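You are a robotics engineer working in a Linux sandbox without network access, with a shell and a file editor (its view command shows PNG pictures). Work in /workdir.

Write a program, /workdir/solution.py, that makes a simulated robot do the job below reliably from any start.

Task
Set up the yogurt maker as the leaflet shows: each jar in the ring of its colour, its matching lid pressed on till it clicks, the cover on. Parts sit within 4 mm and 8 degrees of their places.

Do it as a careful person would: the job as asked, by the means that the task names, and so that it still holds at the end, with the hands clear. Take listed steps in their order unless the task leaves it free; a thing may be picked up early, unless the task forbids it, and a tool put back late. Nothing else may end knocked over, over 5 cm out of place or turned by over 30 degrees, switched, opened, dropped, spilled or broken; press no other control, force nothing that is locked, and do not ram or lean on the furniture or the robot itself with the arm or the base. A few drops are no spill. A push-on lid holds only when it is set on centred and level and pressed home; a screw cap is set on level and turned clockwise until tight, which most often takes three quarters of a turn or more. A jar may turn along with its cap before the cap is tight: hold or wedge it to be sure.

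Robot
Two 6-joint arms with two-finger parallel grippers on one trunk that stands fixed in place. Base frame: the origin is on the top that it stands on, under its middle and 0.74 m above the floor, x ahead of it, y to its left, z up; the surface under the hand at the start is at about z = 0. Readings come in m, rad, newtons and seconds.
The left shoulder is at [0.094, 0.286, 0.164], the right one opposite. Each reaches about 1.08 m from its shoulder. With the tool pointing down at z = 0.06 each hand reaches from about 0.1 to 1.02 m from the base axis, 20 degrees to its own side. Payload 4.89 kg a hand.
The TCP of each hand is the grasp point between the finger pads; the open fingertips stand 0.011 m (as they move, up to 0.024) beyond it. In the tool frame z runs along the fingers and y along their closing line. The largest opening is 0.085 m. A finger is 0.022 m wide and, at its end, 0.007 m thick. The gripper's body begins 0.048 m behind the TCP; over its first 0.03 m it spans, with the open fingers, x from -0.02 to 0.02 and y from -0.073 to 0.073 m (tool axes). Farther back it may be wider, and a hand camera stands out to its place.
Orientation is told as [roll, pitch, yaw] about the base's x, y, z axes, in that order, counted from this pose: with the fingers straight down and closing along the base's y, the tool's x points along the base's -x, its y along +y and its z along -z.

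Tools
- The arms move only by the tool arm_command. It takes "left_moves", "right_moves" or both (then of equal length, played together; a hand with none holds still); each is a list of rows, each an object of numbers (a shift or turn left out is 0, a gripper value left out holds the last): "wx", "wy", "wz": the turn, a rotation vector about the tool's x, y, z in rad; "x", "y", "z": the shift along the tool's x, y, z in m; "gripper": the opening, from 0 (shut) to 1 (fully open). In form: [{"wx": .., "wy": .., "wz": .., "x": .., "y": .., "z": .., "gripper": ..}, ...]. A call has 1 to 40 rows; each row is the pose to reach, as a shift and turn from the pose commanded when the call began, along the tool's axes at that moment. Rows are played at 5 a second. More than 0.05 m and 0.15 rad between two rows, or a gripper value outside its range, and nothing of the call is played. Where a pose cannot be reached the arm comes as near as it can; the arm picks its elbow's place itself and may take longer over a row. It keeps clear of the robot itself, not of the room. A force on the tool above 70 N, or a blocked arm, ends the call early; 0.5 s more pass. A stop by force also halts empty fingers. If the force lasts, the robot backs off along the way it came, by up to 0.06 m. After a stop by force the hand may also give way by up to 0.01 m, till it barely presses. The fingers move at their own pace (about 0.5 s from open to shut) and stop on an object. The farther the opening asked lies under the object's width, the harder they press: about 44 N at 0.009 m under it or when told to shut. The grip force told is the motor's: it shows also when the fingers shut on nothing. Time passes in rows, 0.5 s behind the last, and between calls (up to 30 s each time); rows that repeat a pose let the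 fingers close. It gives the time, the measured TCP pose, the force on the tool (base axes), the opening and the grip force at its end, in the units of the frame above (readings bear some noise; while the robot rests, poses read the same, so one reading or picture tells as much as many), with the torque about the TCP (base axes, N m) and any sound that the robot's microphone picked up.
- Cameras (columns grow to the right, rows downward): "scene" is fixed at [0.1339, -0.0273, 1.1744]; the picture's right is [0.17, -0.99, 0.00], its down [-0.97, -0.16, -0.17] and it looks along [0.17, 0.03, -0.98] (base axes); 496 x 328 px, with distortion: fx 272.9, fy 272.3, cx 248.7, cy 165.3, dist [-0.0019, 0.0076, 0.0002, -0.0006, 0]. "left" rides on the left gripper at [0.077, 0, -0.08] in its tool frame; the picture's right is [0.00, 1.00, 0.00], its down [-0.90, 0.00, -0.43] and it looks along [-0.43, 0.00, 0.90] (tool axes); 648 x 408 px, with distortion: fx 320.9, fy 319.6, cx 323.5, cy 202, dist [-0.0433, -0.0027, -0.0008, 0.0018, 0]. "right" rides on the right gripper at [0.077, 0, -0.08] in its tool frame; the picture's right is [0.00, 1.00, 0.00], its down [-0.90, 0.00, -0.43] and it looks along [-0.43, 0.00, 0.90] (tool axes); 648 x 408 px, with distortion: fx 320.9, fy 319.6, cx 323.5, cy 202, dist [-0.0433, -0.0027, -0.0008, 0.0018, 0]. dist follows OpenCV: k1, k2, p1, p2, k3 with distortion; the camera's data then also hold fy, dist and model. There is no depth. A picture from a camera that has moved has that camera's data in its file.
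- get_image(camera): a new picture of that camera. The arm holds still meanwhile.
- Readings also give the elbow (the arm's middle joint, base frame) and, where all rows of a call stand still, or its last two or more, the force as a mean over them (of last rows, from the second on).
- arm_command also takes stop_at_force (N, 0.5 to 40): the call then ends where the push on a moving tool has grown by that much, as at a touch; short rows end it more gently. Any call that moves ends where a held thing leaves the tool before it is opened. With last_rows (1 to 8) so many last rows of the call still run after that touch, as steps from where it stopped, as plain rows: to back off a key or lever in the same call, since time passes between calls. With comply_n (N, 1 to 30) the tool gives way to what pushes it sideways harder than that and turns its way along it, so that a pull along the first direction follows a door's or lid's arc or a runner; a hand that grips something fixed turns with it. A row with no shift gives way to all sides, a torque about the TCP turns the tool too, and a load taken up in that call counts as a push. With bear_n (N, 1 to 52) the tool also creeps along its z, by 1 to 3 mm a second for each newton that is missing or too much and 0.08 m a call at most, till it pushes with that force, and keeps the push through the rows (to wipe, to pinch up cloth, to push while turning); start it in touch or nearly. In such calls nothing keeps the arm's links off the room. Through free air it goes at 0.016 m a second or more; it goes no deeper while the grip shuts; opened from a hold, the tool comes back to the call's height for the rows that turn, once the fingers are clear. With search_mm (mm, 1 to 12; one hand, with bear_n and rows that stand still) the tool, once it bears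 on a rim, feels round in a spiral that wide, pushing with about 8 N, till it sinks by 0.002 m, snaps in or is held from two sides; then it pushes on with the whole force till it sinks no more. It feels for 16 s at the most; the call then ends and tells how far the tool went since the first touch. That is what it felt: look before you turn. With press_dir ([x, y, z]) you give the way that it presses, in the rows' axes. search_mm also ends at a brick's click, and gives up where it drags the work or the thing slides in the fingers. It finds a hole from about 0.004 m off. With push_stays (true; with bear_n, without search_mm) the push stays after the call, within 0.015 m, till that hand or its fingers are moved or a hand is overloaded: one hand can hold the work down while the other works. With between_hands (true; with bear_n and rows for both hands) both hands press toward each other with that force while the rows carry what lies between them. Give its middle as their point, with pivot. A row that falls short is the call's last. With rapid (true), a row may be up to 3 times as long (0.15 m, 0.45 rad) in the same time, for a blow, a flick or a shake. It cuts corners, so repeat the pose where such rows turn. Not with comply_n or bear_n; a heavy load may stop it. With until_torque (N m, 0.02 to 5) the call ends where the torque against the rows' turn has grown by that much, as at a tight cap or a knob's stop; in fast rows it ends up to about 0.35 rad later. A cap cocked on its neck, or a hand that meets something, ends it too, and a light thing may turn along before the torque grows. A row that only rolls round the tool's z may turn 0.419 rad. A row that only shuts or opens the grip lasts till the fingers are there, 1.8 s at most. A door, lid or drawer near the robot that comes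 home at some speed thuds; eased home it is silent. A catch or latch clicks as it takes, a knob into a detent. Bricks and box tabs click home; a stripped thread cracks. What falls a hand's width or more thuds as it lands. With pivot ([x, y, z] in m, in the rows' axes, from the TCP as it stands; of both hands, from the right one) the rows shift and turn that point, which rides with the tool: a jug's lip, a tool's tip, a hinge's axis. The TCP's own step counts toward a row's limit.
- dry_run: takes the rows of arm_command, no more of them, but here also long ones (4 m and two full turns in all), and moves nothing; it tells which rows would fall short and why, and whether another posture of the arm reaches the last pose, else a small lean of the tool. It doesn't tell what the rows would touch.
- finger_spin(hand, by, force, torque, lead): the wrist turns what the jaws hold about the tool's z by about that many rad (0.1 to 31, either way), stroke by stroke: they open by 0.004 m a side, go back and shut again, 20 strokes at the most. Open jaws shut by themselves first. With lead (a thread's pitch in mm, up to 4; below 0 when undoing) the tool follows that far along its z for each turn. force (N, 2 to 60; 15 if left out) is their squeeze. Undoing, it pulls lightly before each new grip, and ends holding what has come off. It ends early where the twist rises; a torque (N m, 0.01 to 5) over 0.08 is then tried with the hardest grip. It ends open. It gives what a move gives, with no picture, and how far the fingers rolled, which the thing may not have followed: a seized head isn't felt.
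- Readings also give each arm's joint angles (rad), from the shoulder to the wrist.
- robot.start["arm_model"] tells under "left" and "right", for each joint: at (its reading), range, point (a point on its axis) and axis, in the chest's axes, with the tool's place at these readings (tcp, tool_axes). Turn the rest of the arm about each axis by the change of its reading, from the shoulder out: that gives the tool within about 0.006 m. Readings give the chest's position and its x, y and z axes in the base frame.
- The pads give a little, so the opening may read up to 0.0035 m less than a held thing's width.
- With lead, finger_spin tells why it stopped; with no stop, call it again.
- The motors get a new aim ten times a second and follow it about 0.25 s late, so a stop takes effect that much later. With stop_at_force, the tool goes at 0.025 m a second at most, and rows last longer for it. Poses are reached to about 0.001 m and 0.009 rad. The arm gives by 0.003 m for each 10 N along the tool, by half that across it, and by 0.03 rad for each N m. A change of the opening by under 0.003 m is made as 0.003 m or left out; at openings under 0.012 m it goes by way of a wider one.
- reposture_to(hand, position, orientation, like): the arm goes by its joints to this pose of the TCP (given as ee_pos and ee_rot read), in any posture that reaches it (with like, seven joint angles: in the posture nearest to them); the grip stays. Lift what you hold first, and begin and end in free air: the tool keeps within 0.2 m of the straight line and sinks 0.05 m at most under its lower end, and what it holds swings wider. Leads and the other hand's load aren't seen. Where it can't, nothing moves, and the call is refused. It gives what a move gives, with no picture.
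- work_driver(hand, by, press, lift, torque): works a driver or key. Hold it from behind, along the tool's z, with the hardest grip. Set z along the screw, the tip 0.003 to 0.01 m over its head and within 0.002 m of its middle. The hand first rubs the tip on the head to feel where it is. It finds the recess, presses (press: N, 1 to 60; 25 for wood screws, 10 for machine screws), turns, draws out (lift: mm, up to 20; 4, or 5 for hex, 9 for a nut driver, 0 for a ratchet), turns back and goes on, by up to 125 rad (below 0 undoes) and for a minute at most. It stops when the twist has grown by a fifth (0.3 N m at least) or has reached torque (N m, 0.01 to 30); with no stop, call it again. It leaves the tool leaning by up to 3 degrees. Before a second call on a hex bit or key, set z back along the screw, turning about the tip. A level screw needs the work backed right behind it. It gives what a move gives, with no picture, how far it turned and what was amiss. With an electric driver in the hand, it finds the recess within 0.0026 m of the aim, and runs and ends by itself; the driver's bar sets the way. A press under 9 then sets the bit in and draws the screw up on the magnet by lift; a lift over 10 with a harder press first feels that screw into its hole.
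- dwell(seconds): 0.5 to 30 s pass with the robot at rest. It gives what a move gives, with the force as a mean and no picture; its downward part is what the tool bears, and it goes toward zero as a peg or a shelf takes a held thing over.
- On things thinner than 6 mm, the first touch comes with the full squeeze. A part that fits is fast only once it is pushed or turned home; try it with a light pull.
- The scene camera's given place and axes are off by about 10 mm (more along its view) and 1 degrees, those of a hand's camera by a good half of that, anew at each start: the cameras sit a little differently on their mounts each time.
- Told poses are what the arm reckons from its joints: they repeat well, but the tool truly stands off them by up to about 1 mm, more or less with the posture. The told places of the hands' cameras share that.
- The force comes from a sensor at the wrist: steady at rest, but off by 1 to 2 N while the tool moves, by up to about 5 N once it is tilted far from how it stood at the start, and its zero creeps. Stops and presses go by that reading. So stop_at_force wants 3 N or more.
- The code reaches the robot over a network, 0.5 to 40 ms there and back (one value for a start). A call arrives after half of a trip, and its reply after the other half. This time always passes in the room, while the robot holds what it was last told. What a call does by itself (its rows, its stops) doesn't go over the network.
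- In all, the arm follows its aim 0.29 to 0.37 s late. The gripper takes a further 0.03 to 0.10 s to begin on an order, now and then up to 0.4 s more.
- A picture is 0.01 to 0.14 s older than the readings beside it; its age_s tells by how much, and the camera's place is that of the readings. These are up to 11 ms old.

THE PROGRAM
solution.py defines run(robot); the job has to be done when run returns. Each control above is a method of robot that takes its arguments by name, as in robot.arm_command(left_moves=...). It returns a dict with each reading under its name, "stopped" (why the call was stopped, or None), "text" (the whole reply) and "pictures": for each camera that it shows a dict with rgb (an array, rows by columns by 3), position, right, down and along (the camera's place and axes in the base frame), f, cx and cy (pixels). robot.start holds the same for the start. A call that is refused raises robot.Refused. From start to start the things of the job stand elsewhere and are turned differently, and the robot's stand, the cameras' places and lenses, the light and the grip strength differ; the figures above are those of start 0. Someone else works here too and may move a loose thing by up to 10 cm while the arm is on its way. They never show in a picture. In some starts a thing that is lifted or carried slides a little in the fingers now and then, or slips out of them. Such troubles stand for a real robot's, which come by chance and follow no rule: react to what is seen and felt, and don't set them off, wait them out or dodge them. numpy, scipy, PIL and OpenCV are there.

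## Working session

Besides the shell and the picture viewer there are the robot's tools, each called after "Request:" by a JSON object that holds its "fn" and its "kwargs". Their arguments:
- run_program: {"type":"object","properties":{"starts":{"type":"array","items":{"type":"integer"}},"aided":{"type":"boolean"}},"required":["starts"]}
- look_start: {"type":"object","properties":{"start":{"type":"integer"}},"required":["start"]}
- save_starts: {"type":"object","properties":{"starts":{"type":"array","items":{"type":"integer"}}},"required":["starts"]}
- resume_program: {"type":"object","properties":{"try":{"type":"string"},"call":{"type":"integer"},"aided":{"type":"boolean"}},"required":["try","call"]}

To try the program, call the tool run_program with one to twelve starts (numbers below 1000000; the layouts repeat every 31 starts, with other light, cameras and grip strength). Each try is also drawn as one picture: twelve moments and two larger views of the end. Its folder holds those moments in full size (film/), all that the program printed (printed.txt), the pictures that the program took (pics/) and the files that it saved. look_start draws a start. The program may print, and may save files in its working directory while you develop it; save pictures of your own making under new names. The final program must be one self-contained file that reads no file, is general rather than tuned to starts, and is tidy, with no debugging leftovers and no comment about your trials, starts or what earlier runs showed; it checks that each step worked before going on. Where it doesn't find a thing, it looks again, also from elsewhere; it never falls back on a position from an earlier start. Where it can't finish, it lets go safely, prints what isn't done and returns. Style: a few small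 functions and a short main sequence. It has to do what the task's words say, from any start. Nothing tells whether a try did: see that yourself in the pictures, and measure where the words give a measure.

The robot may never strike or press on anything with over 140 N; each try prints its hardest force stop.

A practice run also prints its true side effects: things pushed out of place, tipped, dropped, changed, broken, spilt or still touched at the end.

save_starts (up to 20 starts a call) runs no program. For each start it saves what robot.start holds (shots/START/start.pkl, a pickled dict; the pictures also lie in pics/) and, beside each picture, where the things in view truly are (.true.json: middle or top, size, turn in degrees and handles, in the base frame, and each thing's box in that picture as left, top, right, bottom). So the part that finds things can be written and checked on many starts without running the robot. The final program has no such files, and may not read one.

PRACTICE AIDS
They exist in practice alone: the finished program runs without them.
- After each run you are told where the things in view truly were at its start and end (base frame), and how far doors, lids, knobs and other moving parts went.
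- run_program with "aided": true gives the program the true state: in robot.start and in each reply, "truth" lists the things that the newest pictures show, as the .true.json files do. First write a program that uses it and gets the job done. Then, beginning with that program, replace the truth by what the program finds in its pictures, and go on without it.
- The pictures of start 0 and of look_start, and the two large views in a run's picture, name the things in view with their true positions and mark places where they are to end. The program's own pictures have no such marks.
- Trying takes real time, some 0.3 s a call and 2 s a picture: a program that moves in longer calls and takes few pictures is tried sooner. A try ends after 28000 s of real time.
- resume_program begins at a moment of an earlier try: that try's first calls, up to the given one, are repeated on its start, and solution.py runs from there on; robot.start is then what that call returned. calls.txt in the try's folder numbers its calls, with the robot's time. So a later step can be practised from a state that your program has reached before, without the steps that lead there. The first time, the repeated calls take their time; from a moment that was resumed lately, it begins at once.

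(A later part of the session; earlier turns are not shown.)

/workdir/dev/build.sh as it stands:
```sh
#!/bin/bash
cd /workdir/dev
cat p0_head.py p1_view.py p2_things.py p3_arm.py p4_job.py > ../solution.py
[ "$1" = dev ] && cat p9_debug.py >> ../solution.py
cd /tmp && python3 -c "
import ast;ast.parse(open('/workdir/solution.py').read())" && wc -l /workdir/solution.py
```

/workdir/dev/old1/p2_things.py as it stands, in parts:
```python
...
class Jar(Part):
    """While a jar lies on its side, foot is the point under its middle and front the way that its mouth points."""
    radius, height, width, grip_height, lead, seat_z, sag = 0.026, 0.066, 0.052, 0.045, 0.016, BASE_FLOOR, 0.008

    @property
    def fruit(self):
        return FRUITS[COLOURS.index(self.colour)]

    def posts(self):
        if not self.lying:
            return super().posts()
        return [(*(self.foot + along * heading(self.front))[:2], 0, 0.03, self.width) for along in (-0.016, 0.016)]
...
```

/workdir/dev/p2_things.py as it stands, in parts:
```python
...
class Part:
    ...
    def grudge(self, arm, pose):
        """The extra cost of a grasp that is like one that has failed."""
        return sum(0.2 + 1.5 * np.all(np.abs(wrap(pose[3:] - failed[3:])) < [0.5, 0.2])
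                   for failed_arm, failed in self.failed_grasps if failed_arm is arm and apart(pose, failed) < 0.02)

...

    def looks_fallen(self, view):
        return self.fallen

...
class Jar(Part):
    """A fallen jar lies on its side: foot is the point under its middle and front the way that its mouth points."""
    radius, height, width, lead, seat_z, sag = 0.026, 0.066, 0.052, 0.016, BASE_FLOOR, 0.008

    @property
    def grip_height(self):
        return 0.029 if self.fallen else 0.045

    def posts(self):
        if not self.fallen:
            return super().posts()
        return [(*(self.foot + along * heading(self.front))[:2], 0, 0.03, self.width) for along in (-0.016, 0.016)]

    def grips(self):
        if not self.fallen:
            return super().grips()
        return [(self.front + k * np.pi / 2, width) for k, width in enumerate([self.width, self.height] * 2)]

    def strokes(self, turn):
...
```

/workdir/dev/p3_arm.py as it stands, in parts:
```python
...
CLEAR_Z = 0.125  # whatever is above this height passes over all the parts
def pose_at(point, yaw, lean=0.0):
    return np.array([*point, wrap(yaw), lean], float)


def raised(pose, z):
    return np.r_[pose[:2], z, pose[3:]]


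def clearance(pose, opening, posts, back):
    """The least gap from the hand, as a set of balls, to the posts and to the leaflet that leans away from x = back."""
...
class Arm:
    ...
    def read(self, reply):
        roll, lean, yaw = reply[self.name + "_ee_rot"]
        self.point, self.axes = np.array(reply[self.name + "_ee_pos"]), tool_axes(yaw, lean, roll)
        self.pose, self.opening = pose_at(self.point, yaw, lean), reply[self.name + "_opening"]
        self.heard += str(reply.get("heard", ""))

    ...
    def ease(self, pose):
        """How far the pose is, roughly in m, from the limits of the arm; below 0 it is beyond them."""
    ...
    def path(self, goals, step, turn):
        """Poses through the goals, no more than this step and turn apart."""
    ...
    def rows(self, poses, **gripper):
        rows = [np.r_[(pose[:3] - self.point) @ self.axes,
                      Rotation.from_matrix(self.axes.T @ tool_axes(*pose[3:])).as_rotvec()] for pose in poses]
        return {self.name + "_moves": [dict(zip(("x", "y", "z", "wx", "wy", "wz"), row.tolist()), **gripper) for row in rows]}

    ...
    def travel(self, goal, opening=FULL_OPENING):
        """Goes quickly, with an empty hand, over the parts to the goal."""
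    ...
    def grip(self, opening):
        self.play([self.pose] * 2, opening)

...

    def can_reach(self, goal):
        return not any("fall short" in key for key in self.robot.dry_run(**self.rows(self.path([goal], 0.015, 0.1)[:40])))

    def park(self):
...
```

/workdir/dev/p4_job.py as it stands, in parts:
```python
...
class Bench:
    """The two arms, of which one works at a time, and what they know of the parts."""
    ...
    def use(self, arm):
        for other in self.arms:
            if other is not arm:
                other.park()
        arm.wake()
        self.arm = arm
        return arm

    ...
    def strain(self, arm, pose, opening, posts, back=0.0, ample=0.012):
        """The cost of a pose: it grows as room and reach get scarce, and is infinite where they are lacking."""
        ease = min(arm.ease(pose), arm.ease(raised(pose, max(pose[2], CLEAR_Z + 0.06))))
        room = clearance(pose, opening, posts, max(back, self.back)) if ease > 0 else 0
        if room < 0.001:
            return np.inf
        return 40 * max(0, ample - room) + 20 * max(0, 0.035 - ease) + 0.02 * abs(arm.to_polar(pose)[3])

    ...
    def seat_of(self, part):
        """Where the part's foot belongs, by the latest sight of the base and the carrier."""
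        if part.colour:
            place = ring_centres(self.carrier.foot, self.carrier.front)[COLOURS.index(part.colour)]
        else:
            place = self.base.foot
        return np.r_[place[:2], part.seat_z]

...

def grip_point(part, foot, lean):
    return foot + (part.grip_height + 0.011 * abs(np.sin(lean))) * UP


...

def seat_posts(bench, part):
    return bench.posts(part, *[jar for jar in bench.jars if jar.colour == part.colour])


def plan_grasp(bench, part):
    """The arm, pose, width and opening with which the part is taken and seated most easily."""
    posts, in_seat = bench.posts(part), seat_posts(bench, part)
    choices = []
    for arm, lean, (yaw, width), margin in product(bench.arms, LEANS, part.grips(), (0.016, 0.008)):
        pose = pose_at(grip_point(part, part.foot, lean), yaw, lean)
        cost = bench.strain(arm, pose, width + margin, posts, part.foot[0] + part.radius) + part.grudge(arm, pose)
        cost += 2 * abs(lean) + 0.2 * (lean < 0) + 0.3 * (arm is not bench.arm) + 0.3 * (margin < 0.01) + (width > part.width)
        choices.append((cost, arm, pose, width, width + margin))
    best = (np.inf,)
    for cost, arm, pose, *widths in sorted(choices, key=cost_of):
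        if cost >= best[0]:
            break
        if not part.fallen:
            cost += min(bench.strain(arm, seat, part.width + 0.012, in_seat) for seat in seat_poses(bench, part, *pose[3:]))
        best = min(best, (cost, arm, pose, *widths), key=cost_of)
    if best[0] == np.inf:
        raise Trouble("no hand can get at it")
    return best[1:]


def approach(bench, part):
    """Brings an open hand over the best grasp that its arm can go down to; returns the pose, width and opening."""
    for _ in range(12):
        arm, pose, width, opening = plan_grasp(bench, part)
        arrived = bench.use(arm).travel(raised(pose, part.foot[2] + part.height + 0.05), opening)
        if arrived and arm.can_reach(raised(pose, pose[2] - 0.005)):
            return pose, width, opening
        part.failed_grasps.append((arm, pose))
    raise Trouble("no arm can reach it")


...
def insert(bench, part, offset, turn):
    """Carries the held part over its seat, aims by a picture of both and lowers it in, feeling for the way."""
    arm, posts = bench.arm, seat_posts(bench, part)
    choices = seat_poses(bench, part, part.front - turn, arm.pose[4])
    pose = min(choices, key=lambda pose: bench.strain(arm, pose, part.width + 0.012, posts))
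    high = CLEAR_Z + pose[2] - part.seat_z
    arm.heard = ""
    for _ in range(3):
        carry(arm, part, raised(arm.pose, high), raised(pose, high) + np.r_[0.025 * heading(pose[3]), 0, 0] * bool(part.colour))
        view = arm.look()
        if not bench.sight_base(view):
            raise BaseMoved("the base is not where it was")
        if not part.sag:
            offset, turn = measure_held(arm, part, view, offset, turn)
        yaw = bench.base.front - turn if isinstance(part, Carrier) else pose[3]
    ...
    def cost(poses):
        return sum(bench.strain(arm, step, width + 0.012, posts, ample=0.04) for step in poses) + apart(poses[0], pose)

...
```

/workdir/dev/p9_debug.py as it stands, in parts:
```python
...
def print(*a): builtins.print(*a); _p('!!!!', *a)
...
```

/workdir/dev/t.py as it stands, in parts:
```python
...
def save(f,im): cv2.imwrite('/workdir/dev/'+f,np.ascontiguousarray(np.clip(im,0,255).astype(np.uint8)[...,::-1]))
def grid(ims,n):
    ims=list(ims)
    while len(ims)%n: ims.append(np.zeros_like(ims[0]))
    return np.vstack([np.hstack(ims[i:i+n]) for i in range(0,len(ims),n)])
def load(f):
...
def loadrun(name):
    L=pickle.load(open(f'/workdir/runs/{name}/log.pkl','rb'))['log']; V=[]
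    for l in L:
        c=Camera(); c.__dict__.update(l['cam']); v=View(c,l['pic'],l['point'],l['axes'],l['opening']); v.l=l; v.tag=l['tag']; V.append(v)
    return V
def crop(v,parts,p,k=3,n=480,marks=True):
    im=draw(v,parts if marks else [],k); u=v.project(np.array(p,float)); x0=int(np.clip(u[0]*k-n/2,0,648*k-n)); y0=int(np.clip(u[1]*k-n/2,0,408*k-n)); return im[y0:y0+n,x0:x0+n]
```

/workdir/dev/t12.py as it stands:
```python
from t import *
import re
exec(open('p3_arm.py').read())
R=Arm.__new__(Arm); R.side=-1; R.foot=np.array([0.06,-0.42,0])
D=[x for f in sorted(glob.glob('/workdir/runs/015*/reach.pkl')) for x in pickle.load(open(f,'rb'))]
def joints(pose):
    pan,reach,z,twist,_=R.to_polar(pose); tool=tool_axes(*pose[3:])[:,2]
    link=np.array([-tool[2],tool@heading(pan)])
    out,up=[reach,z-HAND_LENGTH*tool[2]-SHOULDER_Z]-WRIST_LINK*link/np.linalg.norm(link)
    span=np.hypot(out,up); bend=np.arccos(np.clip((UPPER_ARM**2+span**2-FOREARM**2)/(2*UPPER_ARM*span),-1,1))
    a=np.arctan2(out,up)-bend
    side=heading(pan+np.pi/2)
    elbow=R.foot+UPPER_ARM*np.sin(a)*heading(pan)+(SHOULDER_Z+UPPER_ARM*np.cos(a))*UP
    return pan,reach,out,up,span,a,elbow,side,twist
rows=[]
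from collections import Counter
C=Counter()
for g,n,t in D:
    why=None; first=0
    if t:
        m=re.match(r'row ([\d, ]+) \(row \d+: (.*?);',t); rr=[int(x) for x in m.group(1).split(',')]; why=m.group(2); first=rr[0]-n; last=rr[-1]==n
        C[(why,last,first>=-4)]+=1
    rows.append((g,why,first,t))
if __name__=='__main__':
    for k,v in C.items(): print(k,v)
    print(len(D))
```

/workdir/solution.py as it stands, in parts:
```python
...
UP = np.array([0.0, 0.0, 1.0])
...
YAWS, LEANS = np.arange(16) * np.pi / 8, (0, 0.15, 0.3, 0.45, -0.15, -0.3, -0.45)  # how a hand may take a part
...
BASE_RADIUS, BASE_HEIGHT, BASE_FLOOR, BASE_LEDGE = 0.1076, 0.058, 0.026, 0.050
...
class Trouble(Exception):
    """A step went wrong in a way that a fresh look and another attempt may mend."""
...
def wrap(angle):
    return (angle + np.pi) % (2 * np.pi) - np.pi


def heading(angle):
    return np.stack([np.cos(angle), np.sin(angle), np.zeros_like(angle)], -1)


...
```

```bash
cd /workdir/runs/018_start44; grep -A3 "plan_grasp (green jar)" log.txt | grep -v "^--" | cut -c1-230 | head -60; grep -c . log.txt; grep "plan_grasp (green jar)" log.txt | sort | uniq -c | sort -rn | head -50
```

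```text
   plan_grasp (green jar) -> (right [ 0.076   0.304   0.0466  1.5708 -0.15  ] 0.052 0.068)
83.0 l travel<park<use<approach [0.2603 0.286  0.6206 0.003  0.002 ] F [0.8, -0.3, -0.3] op 0.0852 
85.2 l travel<park<use<approach [-0.1236  0.2658  0.6199 -1.852   0.    ] F [1.2, -0.4, 0.3] op 0.0852 
87.5 r travel<wake<use<approach [ 0.2596 -0.2861  0.6191 -0.002  -0.002 ] F [0.5, 0.5, -0.6] op 0.0852 
   plan_grasp (green jar) -> (right [ 0.076   0.304   0.0466  2.3562 -0.15  ] 0.052 0.068)
94.6 r travel<approach<pick_up [ 0.0768  0.3038  0.1598  1.571  -0.15  ] F [0.3, -0.7, -0.1] op 0.068 
96.3 r travel<approach<pick_up<install [ 0.0763  0.3039  0.1601  2.352  -0.148 ] F [0.2, -0.8, 0.0] op 0.068 
97.5 r travel<approach<pick_up [ 0.0754  0.304   0.1158  2.361  -0.149 ] F [0.5, -1.0, 0.4] op 0.068 
   plan_grasp (green jar) -> (right [ 0.076   0.304   0.0498  1.5708 -0.45  ] 0.052 0.068)
98.9 r travel<approach<pick_up [ 0.0755  0.3042  0.1602  2.361  -0.149 ] F [0.5, -1.2, -0.2] op 0.068 
100.8 r travel<approach<pick_up<install [ 0.0759  0.3039  0.1604  1.567  -0.448 ] F [0.4, -1.1, 1.3] op 0.068 
102.1 r travel<approach<pick_up [ 0.0764  0.304   0.1155  1.573  -0.447 ] F [0.5, -0.4, 1.8] op 0.068 
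   plan_grasp (green jar) -> (left [ 0.076   0.304   0.0498  1.9635 -0.45  ] 0.052 0.068)
103.4 r travel<park<use [ 0.0764  0.3038  0.1605  1.573  -0.447 ] F [0.5, -0.8, 1.4] op 0.068 
106.3 r travel<park<use<approach [ 0.2604 -0.2871  0.6169  0.      0.002 ] F [0.0, 0.7, -0.1] op 0.0852 
108.6 r travel<park<use<approach [-0.1231 -0.2658  0.6194  1.85    0.    ] F [0.5, 0.3, -0.1] op 0.0852 
   plan_grasp (green jar) -> (right [ 0.076   0.304   0.0498  2.3562 -0.45  ] 0.052 0.068)
117.1 l travel<park<use<approach [0.2612 0.2834 0.6201 0.002  0.002 ] F [0.8, 0.5, -0.3] op 0.0848 
119.4 l travel<park<use<approach [-0.1239  0.2652  0.6201 -1.852   0.003 ] F [0.9, -1.0, -0.4] op 0.0848 
121.7 r travel<wake<use<approach [ 0.259  -0.2854  0.6198  0.002   0.    ] F [-0.6, 0.2, -0.3] op 0.0852 
   plan_grasp (green jar) -> (right [ 0.076   0.304   0.0466  1.5708 -0.15  ] 0.052 0.068)
128.8 r travel<approach<pick_up [ 0.0766  0.3037  0.1606  2.358  -0.445 ] F [0.5, -1.9, 0.4] op 0.068 
130.7 r travel<approach<pick_up<install [ 0.0757  0.3036  0.1597  1.569  -0.152 ] F [0.5, -0.2, 0.1] op 0.068 
132.0 r travel<approach<pick_up [ 0.0765  0.3039  0.1162  1.571  -0.15  ] F [0.4, -0.3, 1.0] op 0.068 
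   plan_grasp (green jar) -> (right [ 0.076   0.304   0.0466  2.3562 -0.15  ] 0.052 0.068)
133.4 r travel<approach<pick_up [ 0.0768  0.3043  0.1601  1.571  -0.15  ] F [0.7, 0.1, 0.0] op 0.068 
135.0 r travel<approach<pick_up<install [ 0.0762  0.3041  0.1602  2.354  -0.152 ] F [0.5, -1.2, 0.5] op 0.068 
136.3 r travel<approach<pick_up [ 0.0758  0.3039  0.116   2.356  -0.15  ] F [0.3, -0.4, 0.7] op 0.068 
   plan_grasp (green jar) -> (left [ 0.076   0.304   0.0498  1.9635 -0.45  ] 0.052 0.068)
137.7 r travel<park<use [ 0.0756  0.3038  0.16    2.356  -0.15  ] F [0.3, -0.9, 0.1] op 0.068 
140.8 r travel<park<use<approach [ 0.2624 -0.2833  0.6212  0.003   0.003 ] F [0.5, 0.1, 0.1] op 0.0852 
143.0 r travel<park<use<approach [-0.1234 -0.2658  0.6193  1.848  -0.003 ] F [1.1, 0.0, -0.2] op 0.0852 
   plan_grasp (green jar) -> (right [ 0.076   0.304   0.0498  1.5708 -0.45  ] 0.052 0.068)
151.6 l travel<park<use<approach [0.2605 0.2857 0.6199 0.     0.004 ] F [0.8, -0.6, -0.4] op 0.0848 
153.9 l travel<park<use<approach [-0.1236  0.2649  0.619  -1.85    0.004 ] F [1.1, -0.4, -0.6] op 0.0848 
156.1 r travel<wake<use<approach [ 0.2593 -0.2847  0.6194  0.004   0.005 ] F [0.3, 0.7, -0.2] op 0.0852 
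   plan_grasp (green jar) -> (right [ 0.076   0.304   0.0498  2.3562 -0.45  ] 0.052 0.068)
163.1 r travel<approach<pick_up [ 0.0758  0.3042  0.16    1.569  -0.45  ] F [0.2, -1.0, 1.2] op 0.068 
164.8 r travel<approach<pick_up<install [ 0.0761  0.3046  0.1602  2.356  -0.452 ] F [0.1, -2.1, 0.3] op 0.068 
166.1 r travel<approach<pick_up [ 0.0757  0.3034  0.1153  2.356  -0.452 ] F [0.7, -2.2, 1.5] op 0.068 
   plan_grasp (green jar) -> (right [ 0.076   0.304   0.0466  1.5708 -0.15  ] 0.052 0.068)
167.5 r travel<approach<pick_up [ 0.0759  0.3032  0.1608  2.361  -0.45  ] F [0.5, -2.1, 0.6] op 0.068 
169.3 r travel<approach<pick_up<install [ 0.0757  0.3034  0.16    1.566  -0.154 ] F [1.1, -0.1, -0.1] op 0.068 
170.6 r travel<approach<pick_up [ 0.0761  0.3041  0.1154  1.574  -0.145 ] F [0.5, -0.1, 0.3] op 0.068 
   plan_grasp (green jar) -> (left [ 0.076   0.304   0.0498  1.9635 -0.45  ] 0.052 0.068)
172.0 r travel<park<use [ 0.076   0.3042  0.1601  1.574  -0.147 ] F [0.3, -0.7, -0.1] op 0.068 
175.1 r travel<park<use<approach [ 0.2569 -0.2862  0.6215 -0.002  -0.002 ] F [-0.2, 1.3, -0.6] op 0.0852 
177.5 r travel<park<use<approach [-0.1231 -0.2646  0.6196  1.85    0.009 ] F [0.3, 0.5, -0.6] op 0.0852 
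   plan_grasp (green jar) -> (right [ 0.078   0.304   0.0466  2.3562 -0.15  ] 0.052 0.068)
205.7 r travel<approach<pick_up<install [ 0.0773  0.3028  0.1598  2.36   -0.15  ] F [0.5, 0.2, -0.1] op 0.068 
207.0 r travel<approach<pick_up [ 0.0787  0.3044  0.1163  2.358  -0.145 ] F [0.5, -0.1, 0.4] op 0.068 
   can_reach (right [ 0.078   0.304   0.0416  2.3562 -0.15  ]) -> False
   plan_grasp (green jar) -> (right [ 0.078   0.304   0.0498  1.5708 -0.45  ] 0.052 0.068)
208.4 r travel<approach<pick_up [ 0.0785  0.3039  0.16    2.36   -0.143 ] F [0.1, -0.6, -1.0] op 0.068 
210.2 r travel<approach<pick_up<install [ 0.0782  0.3043  0.1603  1.567  -0.449 ] F [0.3, -0.9, 1.4] op 0.068 
211.5 r travel<approach<pick_up [ 0.078   0.3039  0.1155  1.567  -0.449 ] F [0.3, -0.7, 1.5] op 0.068 
   plan_grasp (green jar) -> (right [ 0.078   0.304   0.0498  2.3562 -0.45  ] 0.052 0.068)
212.9 r travel<approach<pick_up [ 0.078   0.3035  0.1598  1.567  -0.449 ] F [0.8, -0.6, 0.8] op 0.068 
214.6 r travel<approach<pick_up<install [ 0.0775  0.3042  0.1602  2.363  -0.448 ] F [0.4, -1.6, 0.2] op 0.068 
215.8 r travel<approach<pick_up [ 0.0783  0.3038  0.1161  2.351  -0.456 ] F [0.4, -2.0, 0.9] op 0.068 
971
     21    plan_grasp (green jar) -> (left [ 0.078   0.304   0.0498  1.9635 -0.45  ] 0.052 0.068)
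     16    plan_grasp (green jar) -> (right [ 0.078   0.304   0.0498  2.3562 -0.45  ] 0.052 0.068)
     16    plan_grasp (green jar) -> (right [ 0.078   0.304   0.0498  1.5708 -0.45  ] 0.052 0.068)
     16    plan_grasp (green jar) -> (right [ 0.078   0.304   0.0466  2.3562 -0.15  ] 0.052 0.068)
     15    plan_grasp (green jar) -> (right [ 0.078   0.304   0.0466  1.5708 -0.15  ] 0.052 0.068)
      6    plan_grasp (green jar) -> (right [ 0.076   0.304   0.0466  1.5708 -0.15  ] 0.052 0.068)
      6    plan_grasp (green jar) -> (left [ 0.076   0.304   0.0498  1.9635 -0.45  ] 0.052 0.068)
      4    plan_grasp (green jar) -> (right [ 0.076   0.304   0.0498  2.3562 -0.45  ] 0.052 0.068)
      4    plan_grasp (green jar) -> (right [ 0.076   0.304   0.0498  1.5708 -0.45  ] 0.052 0.068)
      4    plan_grasp (green jar) -> (right [ 0.076   0.304   0.0466  2.3562 -0.15  ] 0.052 0.068)
```

```bash
cd /workdir/dev; cat > t17.py <<'EOF'
from t import *
import re
ims=[]
for run in ('018_start33','018_start34','018_start37'):
    V=loadrun(run); st=pickle.load(open(f'/workdir/runs/{run}/state.pkl','rb'))
    W=[v for v in V if v.tag.startswith('views_from<view_over<_run')]
    row=[crop(v,[],st['base']+[0,0,0.06],1,300,False) for v in W[0::2]]
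    while len(row)<5: row.append(np.zeros_like(row[0]))
    ims+=row
save('a.png',grid(ims,5))
EOF
python3 t17.py; grep -h "####" ../runs/018_start3*/log.txt; grep -B8 -A12 "not where it was" ../runs/018_start33/log.txt | cut -c1-200
```

```text
#### dropped red lid [ 0.06299221 -0.00268508  0.08199998]
#### dropped yellow lid [-0.06723499  0.0055107   0.08199998]
#### dropped green lid [-0.0804777  -0.04764714  0.08199998]
#### dropped orange lid [-0.0129298  -0.07840011  0.08199998]
#### dropped red lid [-0.06214985  0.00028845  0.08200003]
#### dropped purple lid [-0.03400447 -0.06351435  0.08200003]
#### dropped yellow lid [ 0.00227107 -0.02176112  0.08200003]
#### dropped green lid [ 0.04038404 -0.00039377  0.08200003]
#### dropped orange lid [-0.02839134  0.01901119  0.08200003]
#### dropped red lid [-0.06079814 -0.02957868  0.08200002]
#### dropped purple lid [-0.06069614 -0.09876291  0.08200002]
#### dropped green lid [0.04417782 0.01372384 0.08200002]
#### dropped orange lid [-0.02394638  0.04531117  0.08200002]
261.1 l travel<wake<use<approach [0.26   0.2868 0.6198 0.     0.002 ] F [0.5, -0.2, -0.3] op 0.0851 
262.7 l travel<wake<use<approach [ 0.3565  0.2229  0.3799 -0.199   0.    ] F [0.5, -0.3, 0.3] op 0.0851 
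265.5 l travel<approach<pick_up<_run [ 0.1743 -0.3294  0.159  -2.354   0.002 ] F [-0.1, 0.3, 0.4] op 0.0699 
266.9 l travel<approach<pick_up [ 0.174  -0.3302  0.064  -2.354   0.002 ] F [0.6, -0.5, 0.8] op 0.0699 
   can_reach (left [ 0.174  -0.33    0.017  -2.3562  0.    ]) -> True
  PIC 35 pick_up<_run<run<<module><_run_code
   located purple lid=[ 174 -330] yellow lid=[ 202 -258] green lid=[  82 -162] orange lid=[ 252 -168] cover=[ 470 -274] label 357.5
   measure (purple lid [ 0.174 -0.33   0.   ] 0.0) -> ([ 0.174 -0.33   0.   ] 0.0 0.0)
!!!! purple lid it is not where it was
268.4 l grip<loosen<free_hand<_run [ 0.174  -0.3302  0.0641 -2.354   0.    ] F [0.7, -0.2, 0.8] op 0.0821 
270.0 l withdraw<free_hand<_run [ 0.1744 -0.3303  0.1757 -2.354   0.    ] F [1.0, 0.1, -0.2] op 0.0821 
271.0 l grip<withdraw<free_hand<_run [ 0.1743 -0.3303  0.1757 -2.354   0.    ] F [0.7, -0.2, -0.4] op 0.0851 
   plan_grasp (yellow lid) -> (left [ 0.202  -0.258   0.022  -1.1781  0.    ] 0.054 0.07)
273.1 l travel<approach<pick_up<_run [ 0.202 -0.258  0.159 -1.183 -0.002] F [0.2, -0.1, 0.2] op 0.0699 
274.5 l travel<approach<pick_up [ 0.2021 -0.2581  0.0642 -1.174   0.002 ] F [0.5, -1.2, 0.3] op 0.0699 
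   can_reach (left [ 0.202  -0.258   0.017  -1.1781  0.    ]) -> True
  PIC 36 pick_up<_run<run<<module><_run_code
   located purple lid=[ 128 -290] yellow lid=[ 204 -258] green lid=[  82 -162] orange lid=[ 250 -170] cover=[ 470 -274] label 357.5
   measure (yellow lid [ 0.204 -0.258  0.   ] 0.0) -> ([ 0.2047 -0.2571 -0.    ] 0.0 0.9861)
   rimrise yellow lid 0.008
275.8 l pick_up<_run<run [ 0.2048 -0.257   0.0641 -1.183   0.002 ] F [0.5, -0.9, -0.5] op 0.0699 
```

View /workdir/dev/a.png

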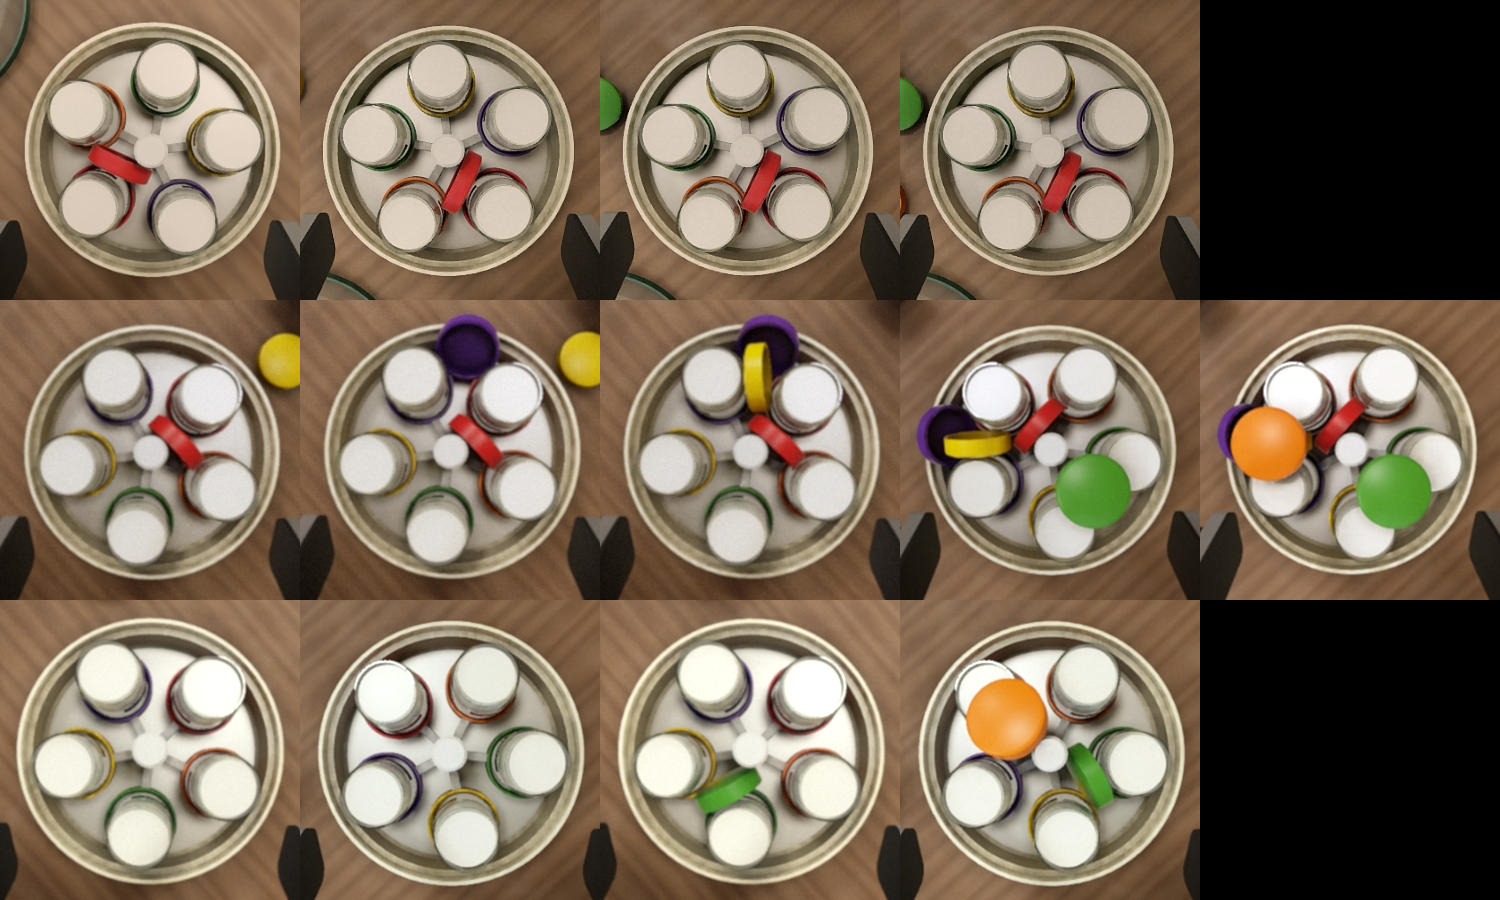

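```bash
cd /workdir/runs; grep "can_reach" 018_start44/log.txt | grep 0.304 | sort | uniq -c | sort -rn | head -20; grep -n "out of reach" 018_start44/log.txt | head -5 | cut -c1-300; echo; head -c 2500 012_start44/printed.txt; echo; head -c 4000 013_start44/printed.txt
```

```text
     16    can_reach (right [ 0.078   0.304   0.0448  2.3562 -0.45  ]) -> False
     16    can_reach (right [ 0.078   0.304   0.0448  1.5708 -0.45  ]) -> False
     16    can_reach (right [ 0.078   0.304   0.0416  2.3562 -0.15  ]) -> False
     15    can_reach (right [ 0.078   0.304   0.0416  1.5708 -0.15  ]) -> False
      6    can_reach (right [ 0.076   0.304   0.0416  1.5708 -0.15  ]) -> False
      4    can_reach (right [ 0.076   0.304   0.0448  2.3562 -0.45  ]) -> False
      4    can_reach (right [ 0.076   0.304   0.0448  1.5708 -0.45  ]) -> False
      4    can_reach (right [ 0.076   0.304   0.0416  2.3562 -0.15  ]) -> False
94:114.8 l travel<approach<pick_up<install [ 0.1254  0.2984  0.1832  1.761  -0.398 ] F [0.5, 0.3, -0.9] op 0.068 {'left hand out of reach, approached as far as the arm can': "row 8 (row 8: the arm would meet the robot's body; short by 0.055 m an"}
119:149.2 l travel<approach<pick_up<install [ 0.1257  0.2977  0.1827  1.77   -0.403 ] F [0.2, 0.8, 0.0] op 0.068 {'left hand out of reach, approached as far as the arm can': "row 8 (row 8: the arm would meet the robot's body; short by 0.055 m an"}
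144:183.7 l travel<approach<pick_up<install [ 0.1264  0.2983  0.1833  1.77   -0.403 ] F [0.9, -0.2, -0.2] op 0.068 {'left hand out of reach, approached as far as the arm can': "row 8 (row 8: the arm would meet the robot's body; short by 0.055 m an"}
183:228.9 l travel<approach<pick_up<install [ 0.1272  0.2984  0.1814  1.772  -0.4   ] F [0.4, 1.3, -0.5] op 0.068 {'left hand out of reach, approached as far as the arm can': "row 8 (row 8: the arm would meet the robot's body; short by 0.053 m an"}
208:263.1 l travel<approach<pick_up<install [ 0.1267  0.297   0.184   1.768  -0.401 ] F [0.8, 0.7, -0.6] op 0.068 {'left hand out of reach, approached as far as the arm can': "row 8 (row 8: the arm would meet the robot's body; short by 0.054 m an"}

Traceback (most recent call last):
  File "solution.py", line 597, in run
    print({k: (np.round(v, 3).tolist()) for k, v in robot.start["arm_model"]["right"].items()})
               ~~~~~~~~^^^^^^
numpy._core._exceptions._UFuncOutputCastingError: Cannot cast ufunc 'multiply' output from dtype('float64') to dtype('bool') with casting rule 'same_kind'

{'at': [0.00733, 0.2536, 0.0, 1.47411, 1.727, 1.5708, 0.00646], 'range': [[-2.96706, 2.96706], [-1.65806, 1.95477], [0.0, 0.0], [0.03491, 2.86234], [-1.15192, 4.76475], [-2.96706, 2.96706], [-3.05433, 3.05433]], 'point': [[0.06, -0.42, 0.0], [0.059, -0.282, 0.0], [0.059, -0.282, 0.0], [0.1666, -0.4122, 0.4114], [0.5538, -0.4093, 0.3502], [0.5528, -0.2823, 0.3502], [0.6527, -0.2816, 0.2501]], 'axis': [[0.0, 0.0, 1.0], [-0.0074, 1.0, 0.0], [0.0, 0.0, 0.0], [-0.0074, 1.0, 0.0], [0.0074, -1.0, 0.0], [-1.0, -0.0074, 0.0006], [-0.0006, -0.0001, -1.0]], 'slides': [False, False, False, False, False, False, False], 'tcp': [0.6527, -0.2816, 0.1081], 'tool_axes': [[-1.0, -0.001, 0.0006], [-0.001, 1.0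, -0.0001], [-0.0006, -0.0001, -1.0]]}
0.078 0.304 1.57 -0.15 7 {'stopped': None, 'right hand would fall short': 'row 6, 7 (row 6: the arm would meet the other arm; short by 0.015 m and 0.0 rad; no clear posture reaches the last pose from here; it does with the tool turned by [0.192, 0.175, 0.035] rad about the base axes)', 'truth': [{'name': 'yogurt maker base', 'centre': [0.427, 0.01, 0.029], 'size': [0.216, 0.216, 0.058], 'yaw': -103.0, 'tilt': 0, 'foot_top_z': [0.0, 0.058]}, {'name': 'jar carrier', 'centre': [0.45, 0.432, 0.039], 'size': [0.182, 0.176, 0.078], 'yaw': -167.0, 'tilt': 0, 'foot_top_z': [0.0, 0.078]}, {'name': 'strawberry yogurt jar', 'centre': [0.325, 0.265, 0.033], 'size': [0.052, 0.052, 0.066], 'yaw': -12.0, 'tilt': 0, 'foot_top_z': [0.0, 0.066]}, {'name': 'blueberry yogurt jar', 'centre': [0.197, 0.27, 0.033], 'size': [0.052, 0.052, 0.066], 'yaw': 24.0, 'tilt': 0, 'foot_top_z': [0.0, 0.066]}, {'name': 'lemon yogurt jar', 'centre': [0.154, 0.076, 0.033], 'size': [0.052, 0.052, 0.066], 'yaw': -95.0, 'tilt': 0, 'foot_top_z': [0.0, 0.066]}, {'name': 'peach yogurt jar', 'centre': [0.059, 0.094, 0.033], 'size': [0.052, 0.052, 0.066], 'yaw': 12.0, 'tilt': 0, 'foot_top_z': [0.0, 0.066]}, {'name': 'dome cover', 'centre': [0.454, -0.427, 0.043], 'size': [0.205, 0.205, 0.085], 'yaw': -5.0, 'tilt': 0, 'foot_top_z': [0.0, 0.085]}, {'name': 'red jar lid', 'centre': [0.324, -0.171, 0.007], 'size': [0.054, 0.054, 0.014], 'yaw': -103.0, 'tilt': 0, 'foot_top_z': [0.0, 0.014]}, {'name': 'purple jar lid', 'centre': [0.158, -0.274, 0.007], 'size': [0.054, 0.054, 0.014], 'yaw': -122.0, 'tilt': 0, 'foot_top_z': [0.0, 0.014]}, {'name': 'yellow jar lid', 'centre': [0.237, 0.014, 0.007], 'size': [0.054, 0.054, 0.014], 'yaw': -153.0, 'tilt': 0, 'foot_top_z': [0.0, 0.014]}, {'name':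 'green jar lid', 'centre': [0.229, -0.175, 0.007], 'size': [0.054, 0.054, 0.014], 'yaw': 11.0, 'tilt': 0, 'foot_top_z': [0.0, 0.014]}, {'name': 'orange jar lid', 'centre': [0.126, -0.055, 0.007], 'size': [0.054, 0.054, 0.014], 'yaw': 84.0, 'tilt': 0, 'foot_top_z': [0.0, 0.014]}], 'pictures': {}}
0.078 0.304 1.57 -0.3 7 {'stopped': None, 'every row is in reach': '', 'truth': [{'name': 'yogurt maker base', 'centre': [0.427, 0.01, 0.029], 'size': [0.216, 0.216, 0.058], 'yaw': -103.0, 'tilt': 0, 'foot_top_z': [0.0, 0.058]}, {'name': 'jar carrier', 'centre': [0.45, 0.432, 0.039], 'size': [0.182, 0.176, 0.078], 'yaw': -167.0, 'tilt': 0, 'foot_top_z': [0.0, 0.078]}, {'name': 'strawberry yogurt jar', 'centre': [0.325, 0.265, 0.033], 'size': [0.052, 0.052, 0.066], 'yaw': -12.0, 'tilt': 0, 'foot_top_z': [0.0, 0.066]}, {'name': 'blueberry yogurt jar', 'centre': [0.197, 0.27, 0.033], 'size': [0.052, 0.052, 0.066], 'yaw': 24.0, 'tilt': 0, 'foot_top_z': [0.0, 0.066]}, {'name': 'lemon yogurt jar', 'centre': [0.154, 0.076, 0.033], 'size': [0.052, 0.052, 0.066], 'yaw': -95.0, 'tilt': 0, 'foot_top_z': [0.0, 0.066]}, {'name': 'peach yogurt jar', 'centre': [0.059, 0.094, 0.033], 'size': [0.052, 0.052, 0.066], 'yaw': 12.0, 'tilt': 0, 'foot_top_z': [0.0, 0.066]}, {'name': 'dome cover', 'centre': [0.454, -0.427, 0.043], 'size': [0.205, 0.205, 0.085], 'yaw': -5.0, 'tilt': 0, 'foot_top_z': [0.0, 0.085]}, {'name': 'red jar lid', 'centre': [0.324, -0.171, 0.007], 'size': [0.054, 0.054, 0.014], 'ya
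```

```bash
cd /workdir/runs; python3 - <<'EOF'
import re
for l in open('013_start44/printed.txt'):
    print(re.sub(r", 'truth'.*",'',l).replace("{'stopped': None, ","")[:200].rstrip())
EOF
cd ../dev; python3 - <<'EOF'
from t12 import *
posts=np.array([(0.06,0.42,0,0.08,0.22),(0.06,0.42,0,0.115,0.02),(0,0,0,0.05,0.13),(0.197,0.27,0,0.026,0.066),(0.059,0.094,0,0.026,0.066)])
for yaw in np.arange(16)*np.pi/8:
    print(round(yaw,2), ' '.join(f"{lean:5}:{1000*min(R.ease(p),R.ease(raised(p,0.185))):4.0f}/{1000*clearance(p,0.068,posts,9):4.0f}" for lean in (-0.6,-0.45,-0.3,-0.15,0,0.15,0.3,0.45,0.6) for p in [pose_at([0.078,0.304,0.045+0.011*abs(np.sin(lean))],yaw,lean)]))
EOF
```

```text
{'at': [0.00733, 0.2536, 0.0, 1.47411, 1.727, 1.5708, 0.00646], 'range': [[-2.96706, 2.96706], [-1.65806, 1.95477], [0.0, 0.0], [0.03491, 2.86234], [-1.15192, 4.76475], [-2.96706, 2.96706], [-3.05433,
0.078 0.304 1.57 -0.15 7 'right hand would fall short': 'row 6, 7 (row 6: the arm would meet the other arm; short by 0.015 m and 0.0 rad; no clear posture reaches the last pose from here; it does with
0.078 0.304 1.57 -0.3 7 'every row is in reach': ''
0.078 0.304 1.57 -0.45 7 'every row is in reach': ''
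0.078 0.304 1.57 -0.6 7 'every row is in reach': ''
0.078 0.304 -1.2 0.6 12 'right hand would fall short': "row 12 (row 12: the arm would meet the robot's body; short by 0.033 m and 0.0 rad; no clear posture reaches the last pose from here; it does wit
0.178 0.324 1.57 0 6 'every row is in reach': ''
0.178 0.324 2.4 0 9 'every row is in reach': ''
0.278 -0.546 -1.18 0 8 [-1.08524793  0.21317598  0.022      -0.09475207  0.        ] 'every row is in reach': ''
0.278 -0.546 0 -0.3 7 [-1.47671835  0.13920343  0.022       1.47671835 -0.3       ] 'right hand would fall short': "row 3, 4, 5, 6, 7 (row 3: the arm would meet the robot's body; short by 0.061 m and
0.278 -0.546 2.5 0 17 [-1.08524793  0.21317598  0.022      -2.69793738  0.        ] 'right hand would fall short': 'row 11, 12, 13, 14, 15, 16, 17 (row 11: joint 6 at its end (1 is at the shoulder); s
0.278 -0.546 -0.5 0.3 7 [-0.9461237   0.29421518  0.022       0.4461237   0.3       ] 'every row is in reach': ''
0.0  -0.6:  69/ -20 -0.45:  66/ -20  -0.3:  63/ -20 -0.15:  59/ -20     0:  54/ -20  0.15:  50/ -20   0.3:  45/ -20  0.45:  42/ -20   0.6:  40/ -18
0.39  -0.6:  79/ -15 -0.45:  78/ -18  -0.3:  73/ -20 -0.15:  64/ -20     0:  54/ -20  0.15:  43/ -20   0.3:  31/ -20  0.45:  21/ -20   0.6:  14/ -20
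0.79  -0.6:  60/  -5 -0.45:  77/  -4  -0.3:  78/  -4 -0.15:  68/ -11     0:  54/ -20  0.15:  37/ -20   0.3:  19/ -27  0.45:   0/ -30   0.6: -13/ -29
1.18  -0.6:  36/   6 -0.45:  60/   7  -0.3:  79/   8 -0.15:  70/   9     0:  54/  -8  0.15:  34/ -26   0.3:  11/ -42  0.45: -15/ -45   0.6: -40/ -45
1.57  -0.6:  44/  12 -0.45:  64/  11  -0.3:  78/  11 -0.15:  69/  11     0:  54/  -8  0.15:  34/ -30   0.3:  11/ -45  0.45: -16/ -45   0.6: -59/ -45
1.96  -0.6:  62/  12 -0.45:  76/  11  -0.3:  74/  10 -0.15:  66/   9     0:  54/  -8  0.15:  38/ -29   0.3:  19/ -45  0.45:  -2/ -45   0.6: -22/ -45
2.36  -0.6:  69/   3 -0.45:  70/   4  -0.3:  68/   5 -0.15:  62/   6     0:  54/  -8  0.15:  44/ -25   0.3:  33/ -39  0.45:  22/ -45   0.6:  11/ -45
2.75  -0.6:  60/ -17 -0.45:  59/  -5  -0.3:  58/  -8 -0.15:  56/ -16     0:  54/ -20  0.15:  52/ -20   0.3:  49/ -23  0.45:  46/ -25   0.6:  44/ -22
3.14  -0.6:  40/ -18 -0.45:  42/ -20  -0.3:  45/ -20 -0.15:  50/ -20     0:  54/ -20  0.15:  59/ -20   0.3:  63/ -20  0.45:  66/ -20   0.6:  69/ -20
3.53  -0.6:  14/ -20 -0.45:  21/ -20  -0.3:  31/ -20 -0.15:  43/ -20     0:  54/ -20  0.15:  64/ -20   0.3:  73/ -20  0.45:  78/ -18   0.6:  79/ -15
3.93  -0.6: -13/ -29 -0.45:   0/ -30  -0.3:  19/ -27 -0.15:  31/ -20     0:  33/ -20  0.15:  36/ -18   0.3:  39/ -16  0.45:  42/ -11   0.6:  45/  -5
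4.32  -0.6: -40/ -45 -0.45: -15/ -45  -0.3:  -8/ -42 -0.15:  -7/ -33     0:  -6/ -33  0.15:  -5/ -33   0.3:  -4/ -33  0.45:  -3/ -21   0.6:  -2/  -7
4.71  -0.6: -59/ -45 -0.45: -16/ -45  -0.3:  -5/ -45 -0.15:  -4/ -33     0:  -3/ -33  0.15:  -2/ -33   0.3:  -1/ -33  0.45:   1/ -27   0.6:   2/ -10
5.11  -0.6: -22/ -45 -0.45:  -2/ -45  -0.3:  19/ -45 -0.15:  33/ -33     0:  36/ -33  0.15:  39/ -33   0.3:  42/ -33  0.45:  46/ -26   0.6:  49/  -9
5.5  -0.6:  11/ -45 -0.45:  22/ -45  -0.3:  33/ -39 -0.15:  44/ -33     0:  54/ -33  0.15:  62/ -33   0.3:  68/ -30  0.45:  70/ -20   0.6:  69/  -7
5.89  -0.6:  44/ -22 -0.45:  46/ -25  -0.3:  49/ -23 -0.15:  52/ -20     0:  54/ -20  0.15:  56/ -16   0.3:  58/ -12  0.45:  59/  -9   0.6:  60/  -5
```

```bash
cd /workdir; ls shots | tr '\n' ' '; python3 - <<'EOF'
import json,glob,numpy as np
for s in range(31):
    T={}
    for f in glob.glob(f'/workdir/shots/{s}/pics/*.true.json'):
        d=json.load(open(f)); d=d if isinstance(d,list) else d.get('things',list(d.values())[0])
        for t in d: T[t['name']]=t
    if not T: continue
    out=[]
    for n,t in T.items():
        c=np.array(t.get('centre') or t.get('middle'))
        d=min(np.hypot(c[0]-0.06,c[1]-0.42),np.hypot(c[0]-0.06,c[1]+0.42)); p=np.hypot(*c[:2])
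        if d<0.16: out.append(f"{n} foot {d:.3f}")
        if p<0.12: out.append(f"{n} pole {p:.3f}")
    print(s,len(T),'; '.join(out))
EOF
```

```text
0 1 10 11 12 13 14 15 16 17 18 19 2 20 21 22 23 24 25 26 27 28 29 3 30 4 5 6 7 8 9 0 14 lemon yogurt jar foot 0.152
1 14 lemon yogurt jar foot 0.139; purple jar lid foot 0.158
2 14 purple jar lid foot 0.144
3 13 peach yogurt jar foot 0.151; purple jar lid pole 0.119; green jar lid foot 0.150
4 14 purple jar lid pole 0.106
5 13 blueberry yogurt jar foot 0.139
6 14 lemon yogurt jar foot 0.149; yellow jar lid pole 0.091
7 14 yellow jar lid pole 0.106
8 13 
9 14 lemon yogurt jar foot 0.156
10 14 peach yogurt jar pole 0.111; yellow jar lid foot 0.156
11 14 purple jar lid foot 0.131
12 14 kiwi yogurt jar foot 0.159; purple jar lid pole 0.097
13 13 peach yogurt jar pole 0.111
14 14 
15 14 
16 11 red jar lid foot 0.153; orange jar lid foot 0.152
17 14 
18 13 green jar lid foot 0.140
19 14 peach yogurt jar foot 0.156
20 11 strawberry yogurt jar foot 0.136; kiwi yogurt jar pole 0.111; purple jar lid foot 0.126
21 14 purple jar lid foot 0.158
22 13 
23 13 kiwi yogurt jar foot 0.148; yellow jar lid pole 0.112
24 14 purple jar lid foot 0.137
25 13 
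26 11 
27 14 blueberry yogurt jar foot 0.142
28 14 purple jar lid foot 0.151; green jar lid foot 0.143
29 14 strawberry yogurt jar pole 0.115
30 14 blueberry yogurt jar foot 0.159
```

```bash
cd /workdir/dev
python3 - <<'EOF'
def sub(f, a, b):
    s=open(f).read(); assert s.count(a)==1, (f,s.count(a),a); open(f,'w').write(s.replace(a,b))
def between(f,a,b,new):
    s=open(f).read(); i=s.index(a); j=s.index(b,i) if b else len(s); open(f,'w').write(s[:i]+new+s[j:])
f='p2_things.py'
between(f,'''        return sum(0.2 + 1.5''','''    def looks_fallen''','''        return sum(0.2 / (0.02 + np.sum((wrap(pose - failed) / [0.02, 0.02, 0.01, 0.5, 0.2]) ** 2))
                   for failed_arm, failed in self.failed_grasps if failed_arm is arm)

    def grips(self):
        """How a hand can take the part: its yaw and height, the width that it then holds, and an extra cost."""
        return [(yaw, self.grip_height, self.width, 0) for yaw in YAWS]

''')
sub(f,'''    radius, height, width, lead, seat_z, sag = 0.026, 0.066, 0.052, 0.016, BASE_FLOOR, 0.008

    @property
    def grip_height(self):
        return 0.029 if self.fallen else 0.045
''','''    radius, height, width, grip_height, lead, seat_z, sag = 0.026, 0.066, 0.052, 0.045, 0.016, BASE_FLOOR, 0.008
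''')
sub(f,'''            return super().grips()
        return [(self.front + k * np.pi / 2, width) for k, width in enumerate([self.width, self.height] * 2)]
''','''            return super().grips() + [(yaw, self.grip_height + 0.012, self.width, 0.6) for yaw in YAWS]
        return [(self.front + k * np.pi / 2, 0.029, (self.width, self.height)[k % 2], k % 2) for k in range(4)]
''')
f='p4_job.py'
between(f,'def grip_point','def seat_posts','''def grasp_pose(foot, yaw, height, lean):
    return pose_at(foot + (height + 0.011 * abs(np.sin(lean))) * UP, yaw, lean)


def seat_poses(bench, part, yaw, lean):
    """The poses in which a part that is taken with this yaw and lean can be set into its seat."""
    seat = bench.seat_of(part)
    if isinstance(part, Carrier):
        yaws = [yaw + bench.base.front - part.front]
    elif part.colour:
        x, y, _ = seat - bench.base.foot
        yaws = np.arctan2(y, x) + np.array([0, 0.3, -0.3, np.pi, np.pi + 0.3, np.pi - 0.3])
    else:
        yaws = YAWS
    return [grasp_pose(seat, yaw, part.grip_height, lean) for yaw in yaws]


''')
between(f,'''    for arm, lean, (yaw, width), margin''','''        choices.append''','''    for arm, lean, (yaw, height, width, cost), margin in product(bench.arms, LEANS, part.grips(), (0.016, 0.008)):
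        pose = grasp_pose(part.foot, yaw, height, lean)
        cost += bench.strain(arm, pose, width + margin, posts, part.foot[0] + part.radius) + part.grudge(arm, pose)
        cost += 2 * abs(lean) + 0.2 * (lean < 0) + 0.3 * (arm is not bench.arm) + 0.3 * (margin < 0.01)
''')
between(f,'''    for _ in range(12):''','''        part.failed_grasps.append((arm, pose))
    raise Trouble("no arm''','''    for _ in range(25):
        arm, pose, width, opening = plan_grasp(bench, part)
        hover = raised(pose, part.foot[2] + part.height + 0.05)
        if bench.use(arm).can_reach(raised(pose, CLEAR_Z + 0.035), pose) and arm.travel(hover, opening):
            return pose, width, opening
''')
sub(f,'''    high = CLEAR_Z + pose[2] - part.seat_z
''','''    high = CLEAR_Z - (arm.axes @ offset)[2]
''')
sub('p3_arm.py','''    def can_reach(self, goal):
        return not any("fall short" in key for key in self.robot.dry_run(**self.rows(self.path([goal], 0.015, 0.1)[:40])))
''','''    def can_reach(self, *goals):
        return not any("fall short" in key for key in self.robot.dry_run(**self.rows(self.path(goals, 0.05, 0.3)[-40:])))
''')
EOF
cat > xc_reach.py <<'EOF'

def _run(robot):
    bench = Bench(robot); bench.base.foot = np.array([0.4, 0, 0]); bench.back = 0.55
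    bench.carrier.foot = np.array([0.4, 0, 0.026]); bench.carrier.placed = True
    R, L = bench.arms
    bench.use(R); R.travel(pose_at([0.3, 0.1, 0.25], 0.9), 0.07)
    Rtravel = Arm.travel
    def reason(*goals, **k):
        r = robot.dry_run(**R.rows(R.path(goals, 0.05, 0.3)[-40:], **k)); return r.get('right hand would fall short')
    # map of the envelope: least distance from the other foot at which a tangential grasp is allowed
    for bearing in (-1.9, -1.4, -0.9, -0.4, 0.1):
        for z0 in (0.022, 0.045, 0.057):
            row = []
            for lean in (0, -0.15, -0.3, -0.45, -0.6):
                lo, hi = 0.08, 0.176
                for _ in range(5):
                    d = (lo + hi) / 2
                    pose = grasp_pose(L.foot + d * heading(np.float64(bearing)), bearing + np.pi, z0, lean)
                    if reason(raised(pose, 0.16), pose): lo = d
                    else: hi = d
                row.append(round(hi * 1000))
            builtins.print(bearing, z0, row)
    for op in (0.085, 0.07, 0.06, 0.052):
        R.grip(op); lo, hi = 0.08, 0.176
        for _ in range(6):
            d = (lo + hi) / 2
            pose = grasp_pose(L.foot + d * heading(np.float64(-1.4)), -1.4 + np.pi, 0.022, -0.3)
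            if reason(raised(pose, 0.16), pose): lo = d
            else: hi = d
        builtins.print('opening', op, round(hi * 1000))
EOF
./build.sh dev; cat xc_reach.py >> ../solution.py
```

```text
1165 /workdir/solution.py
```

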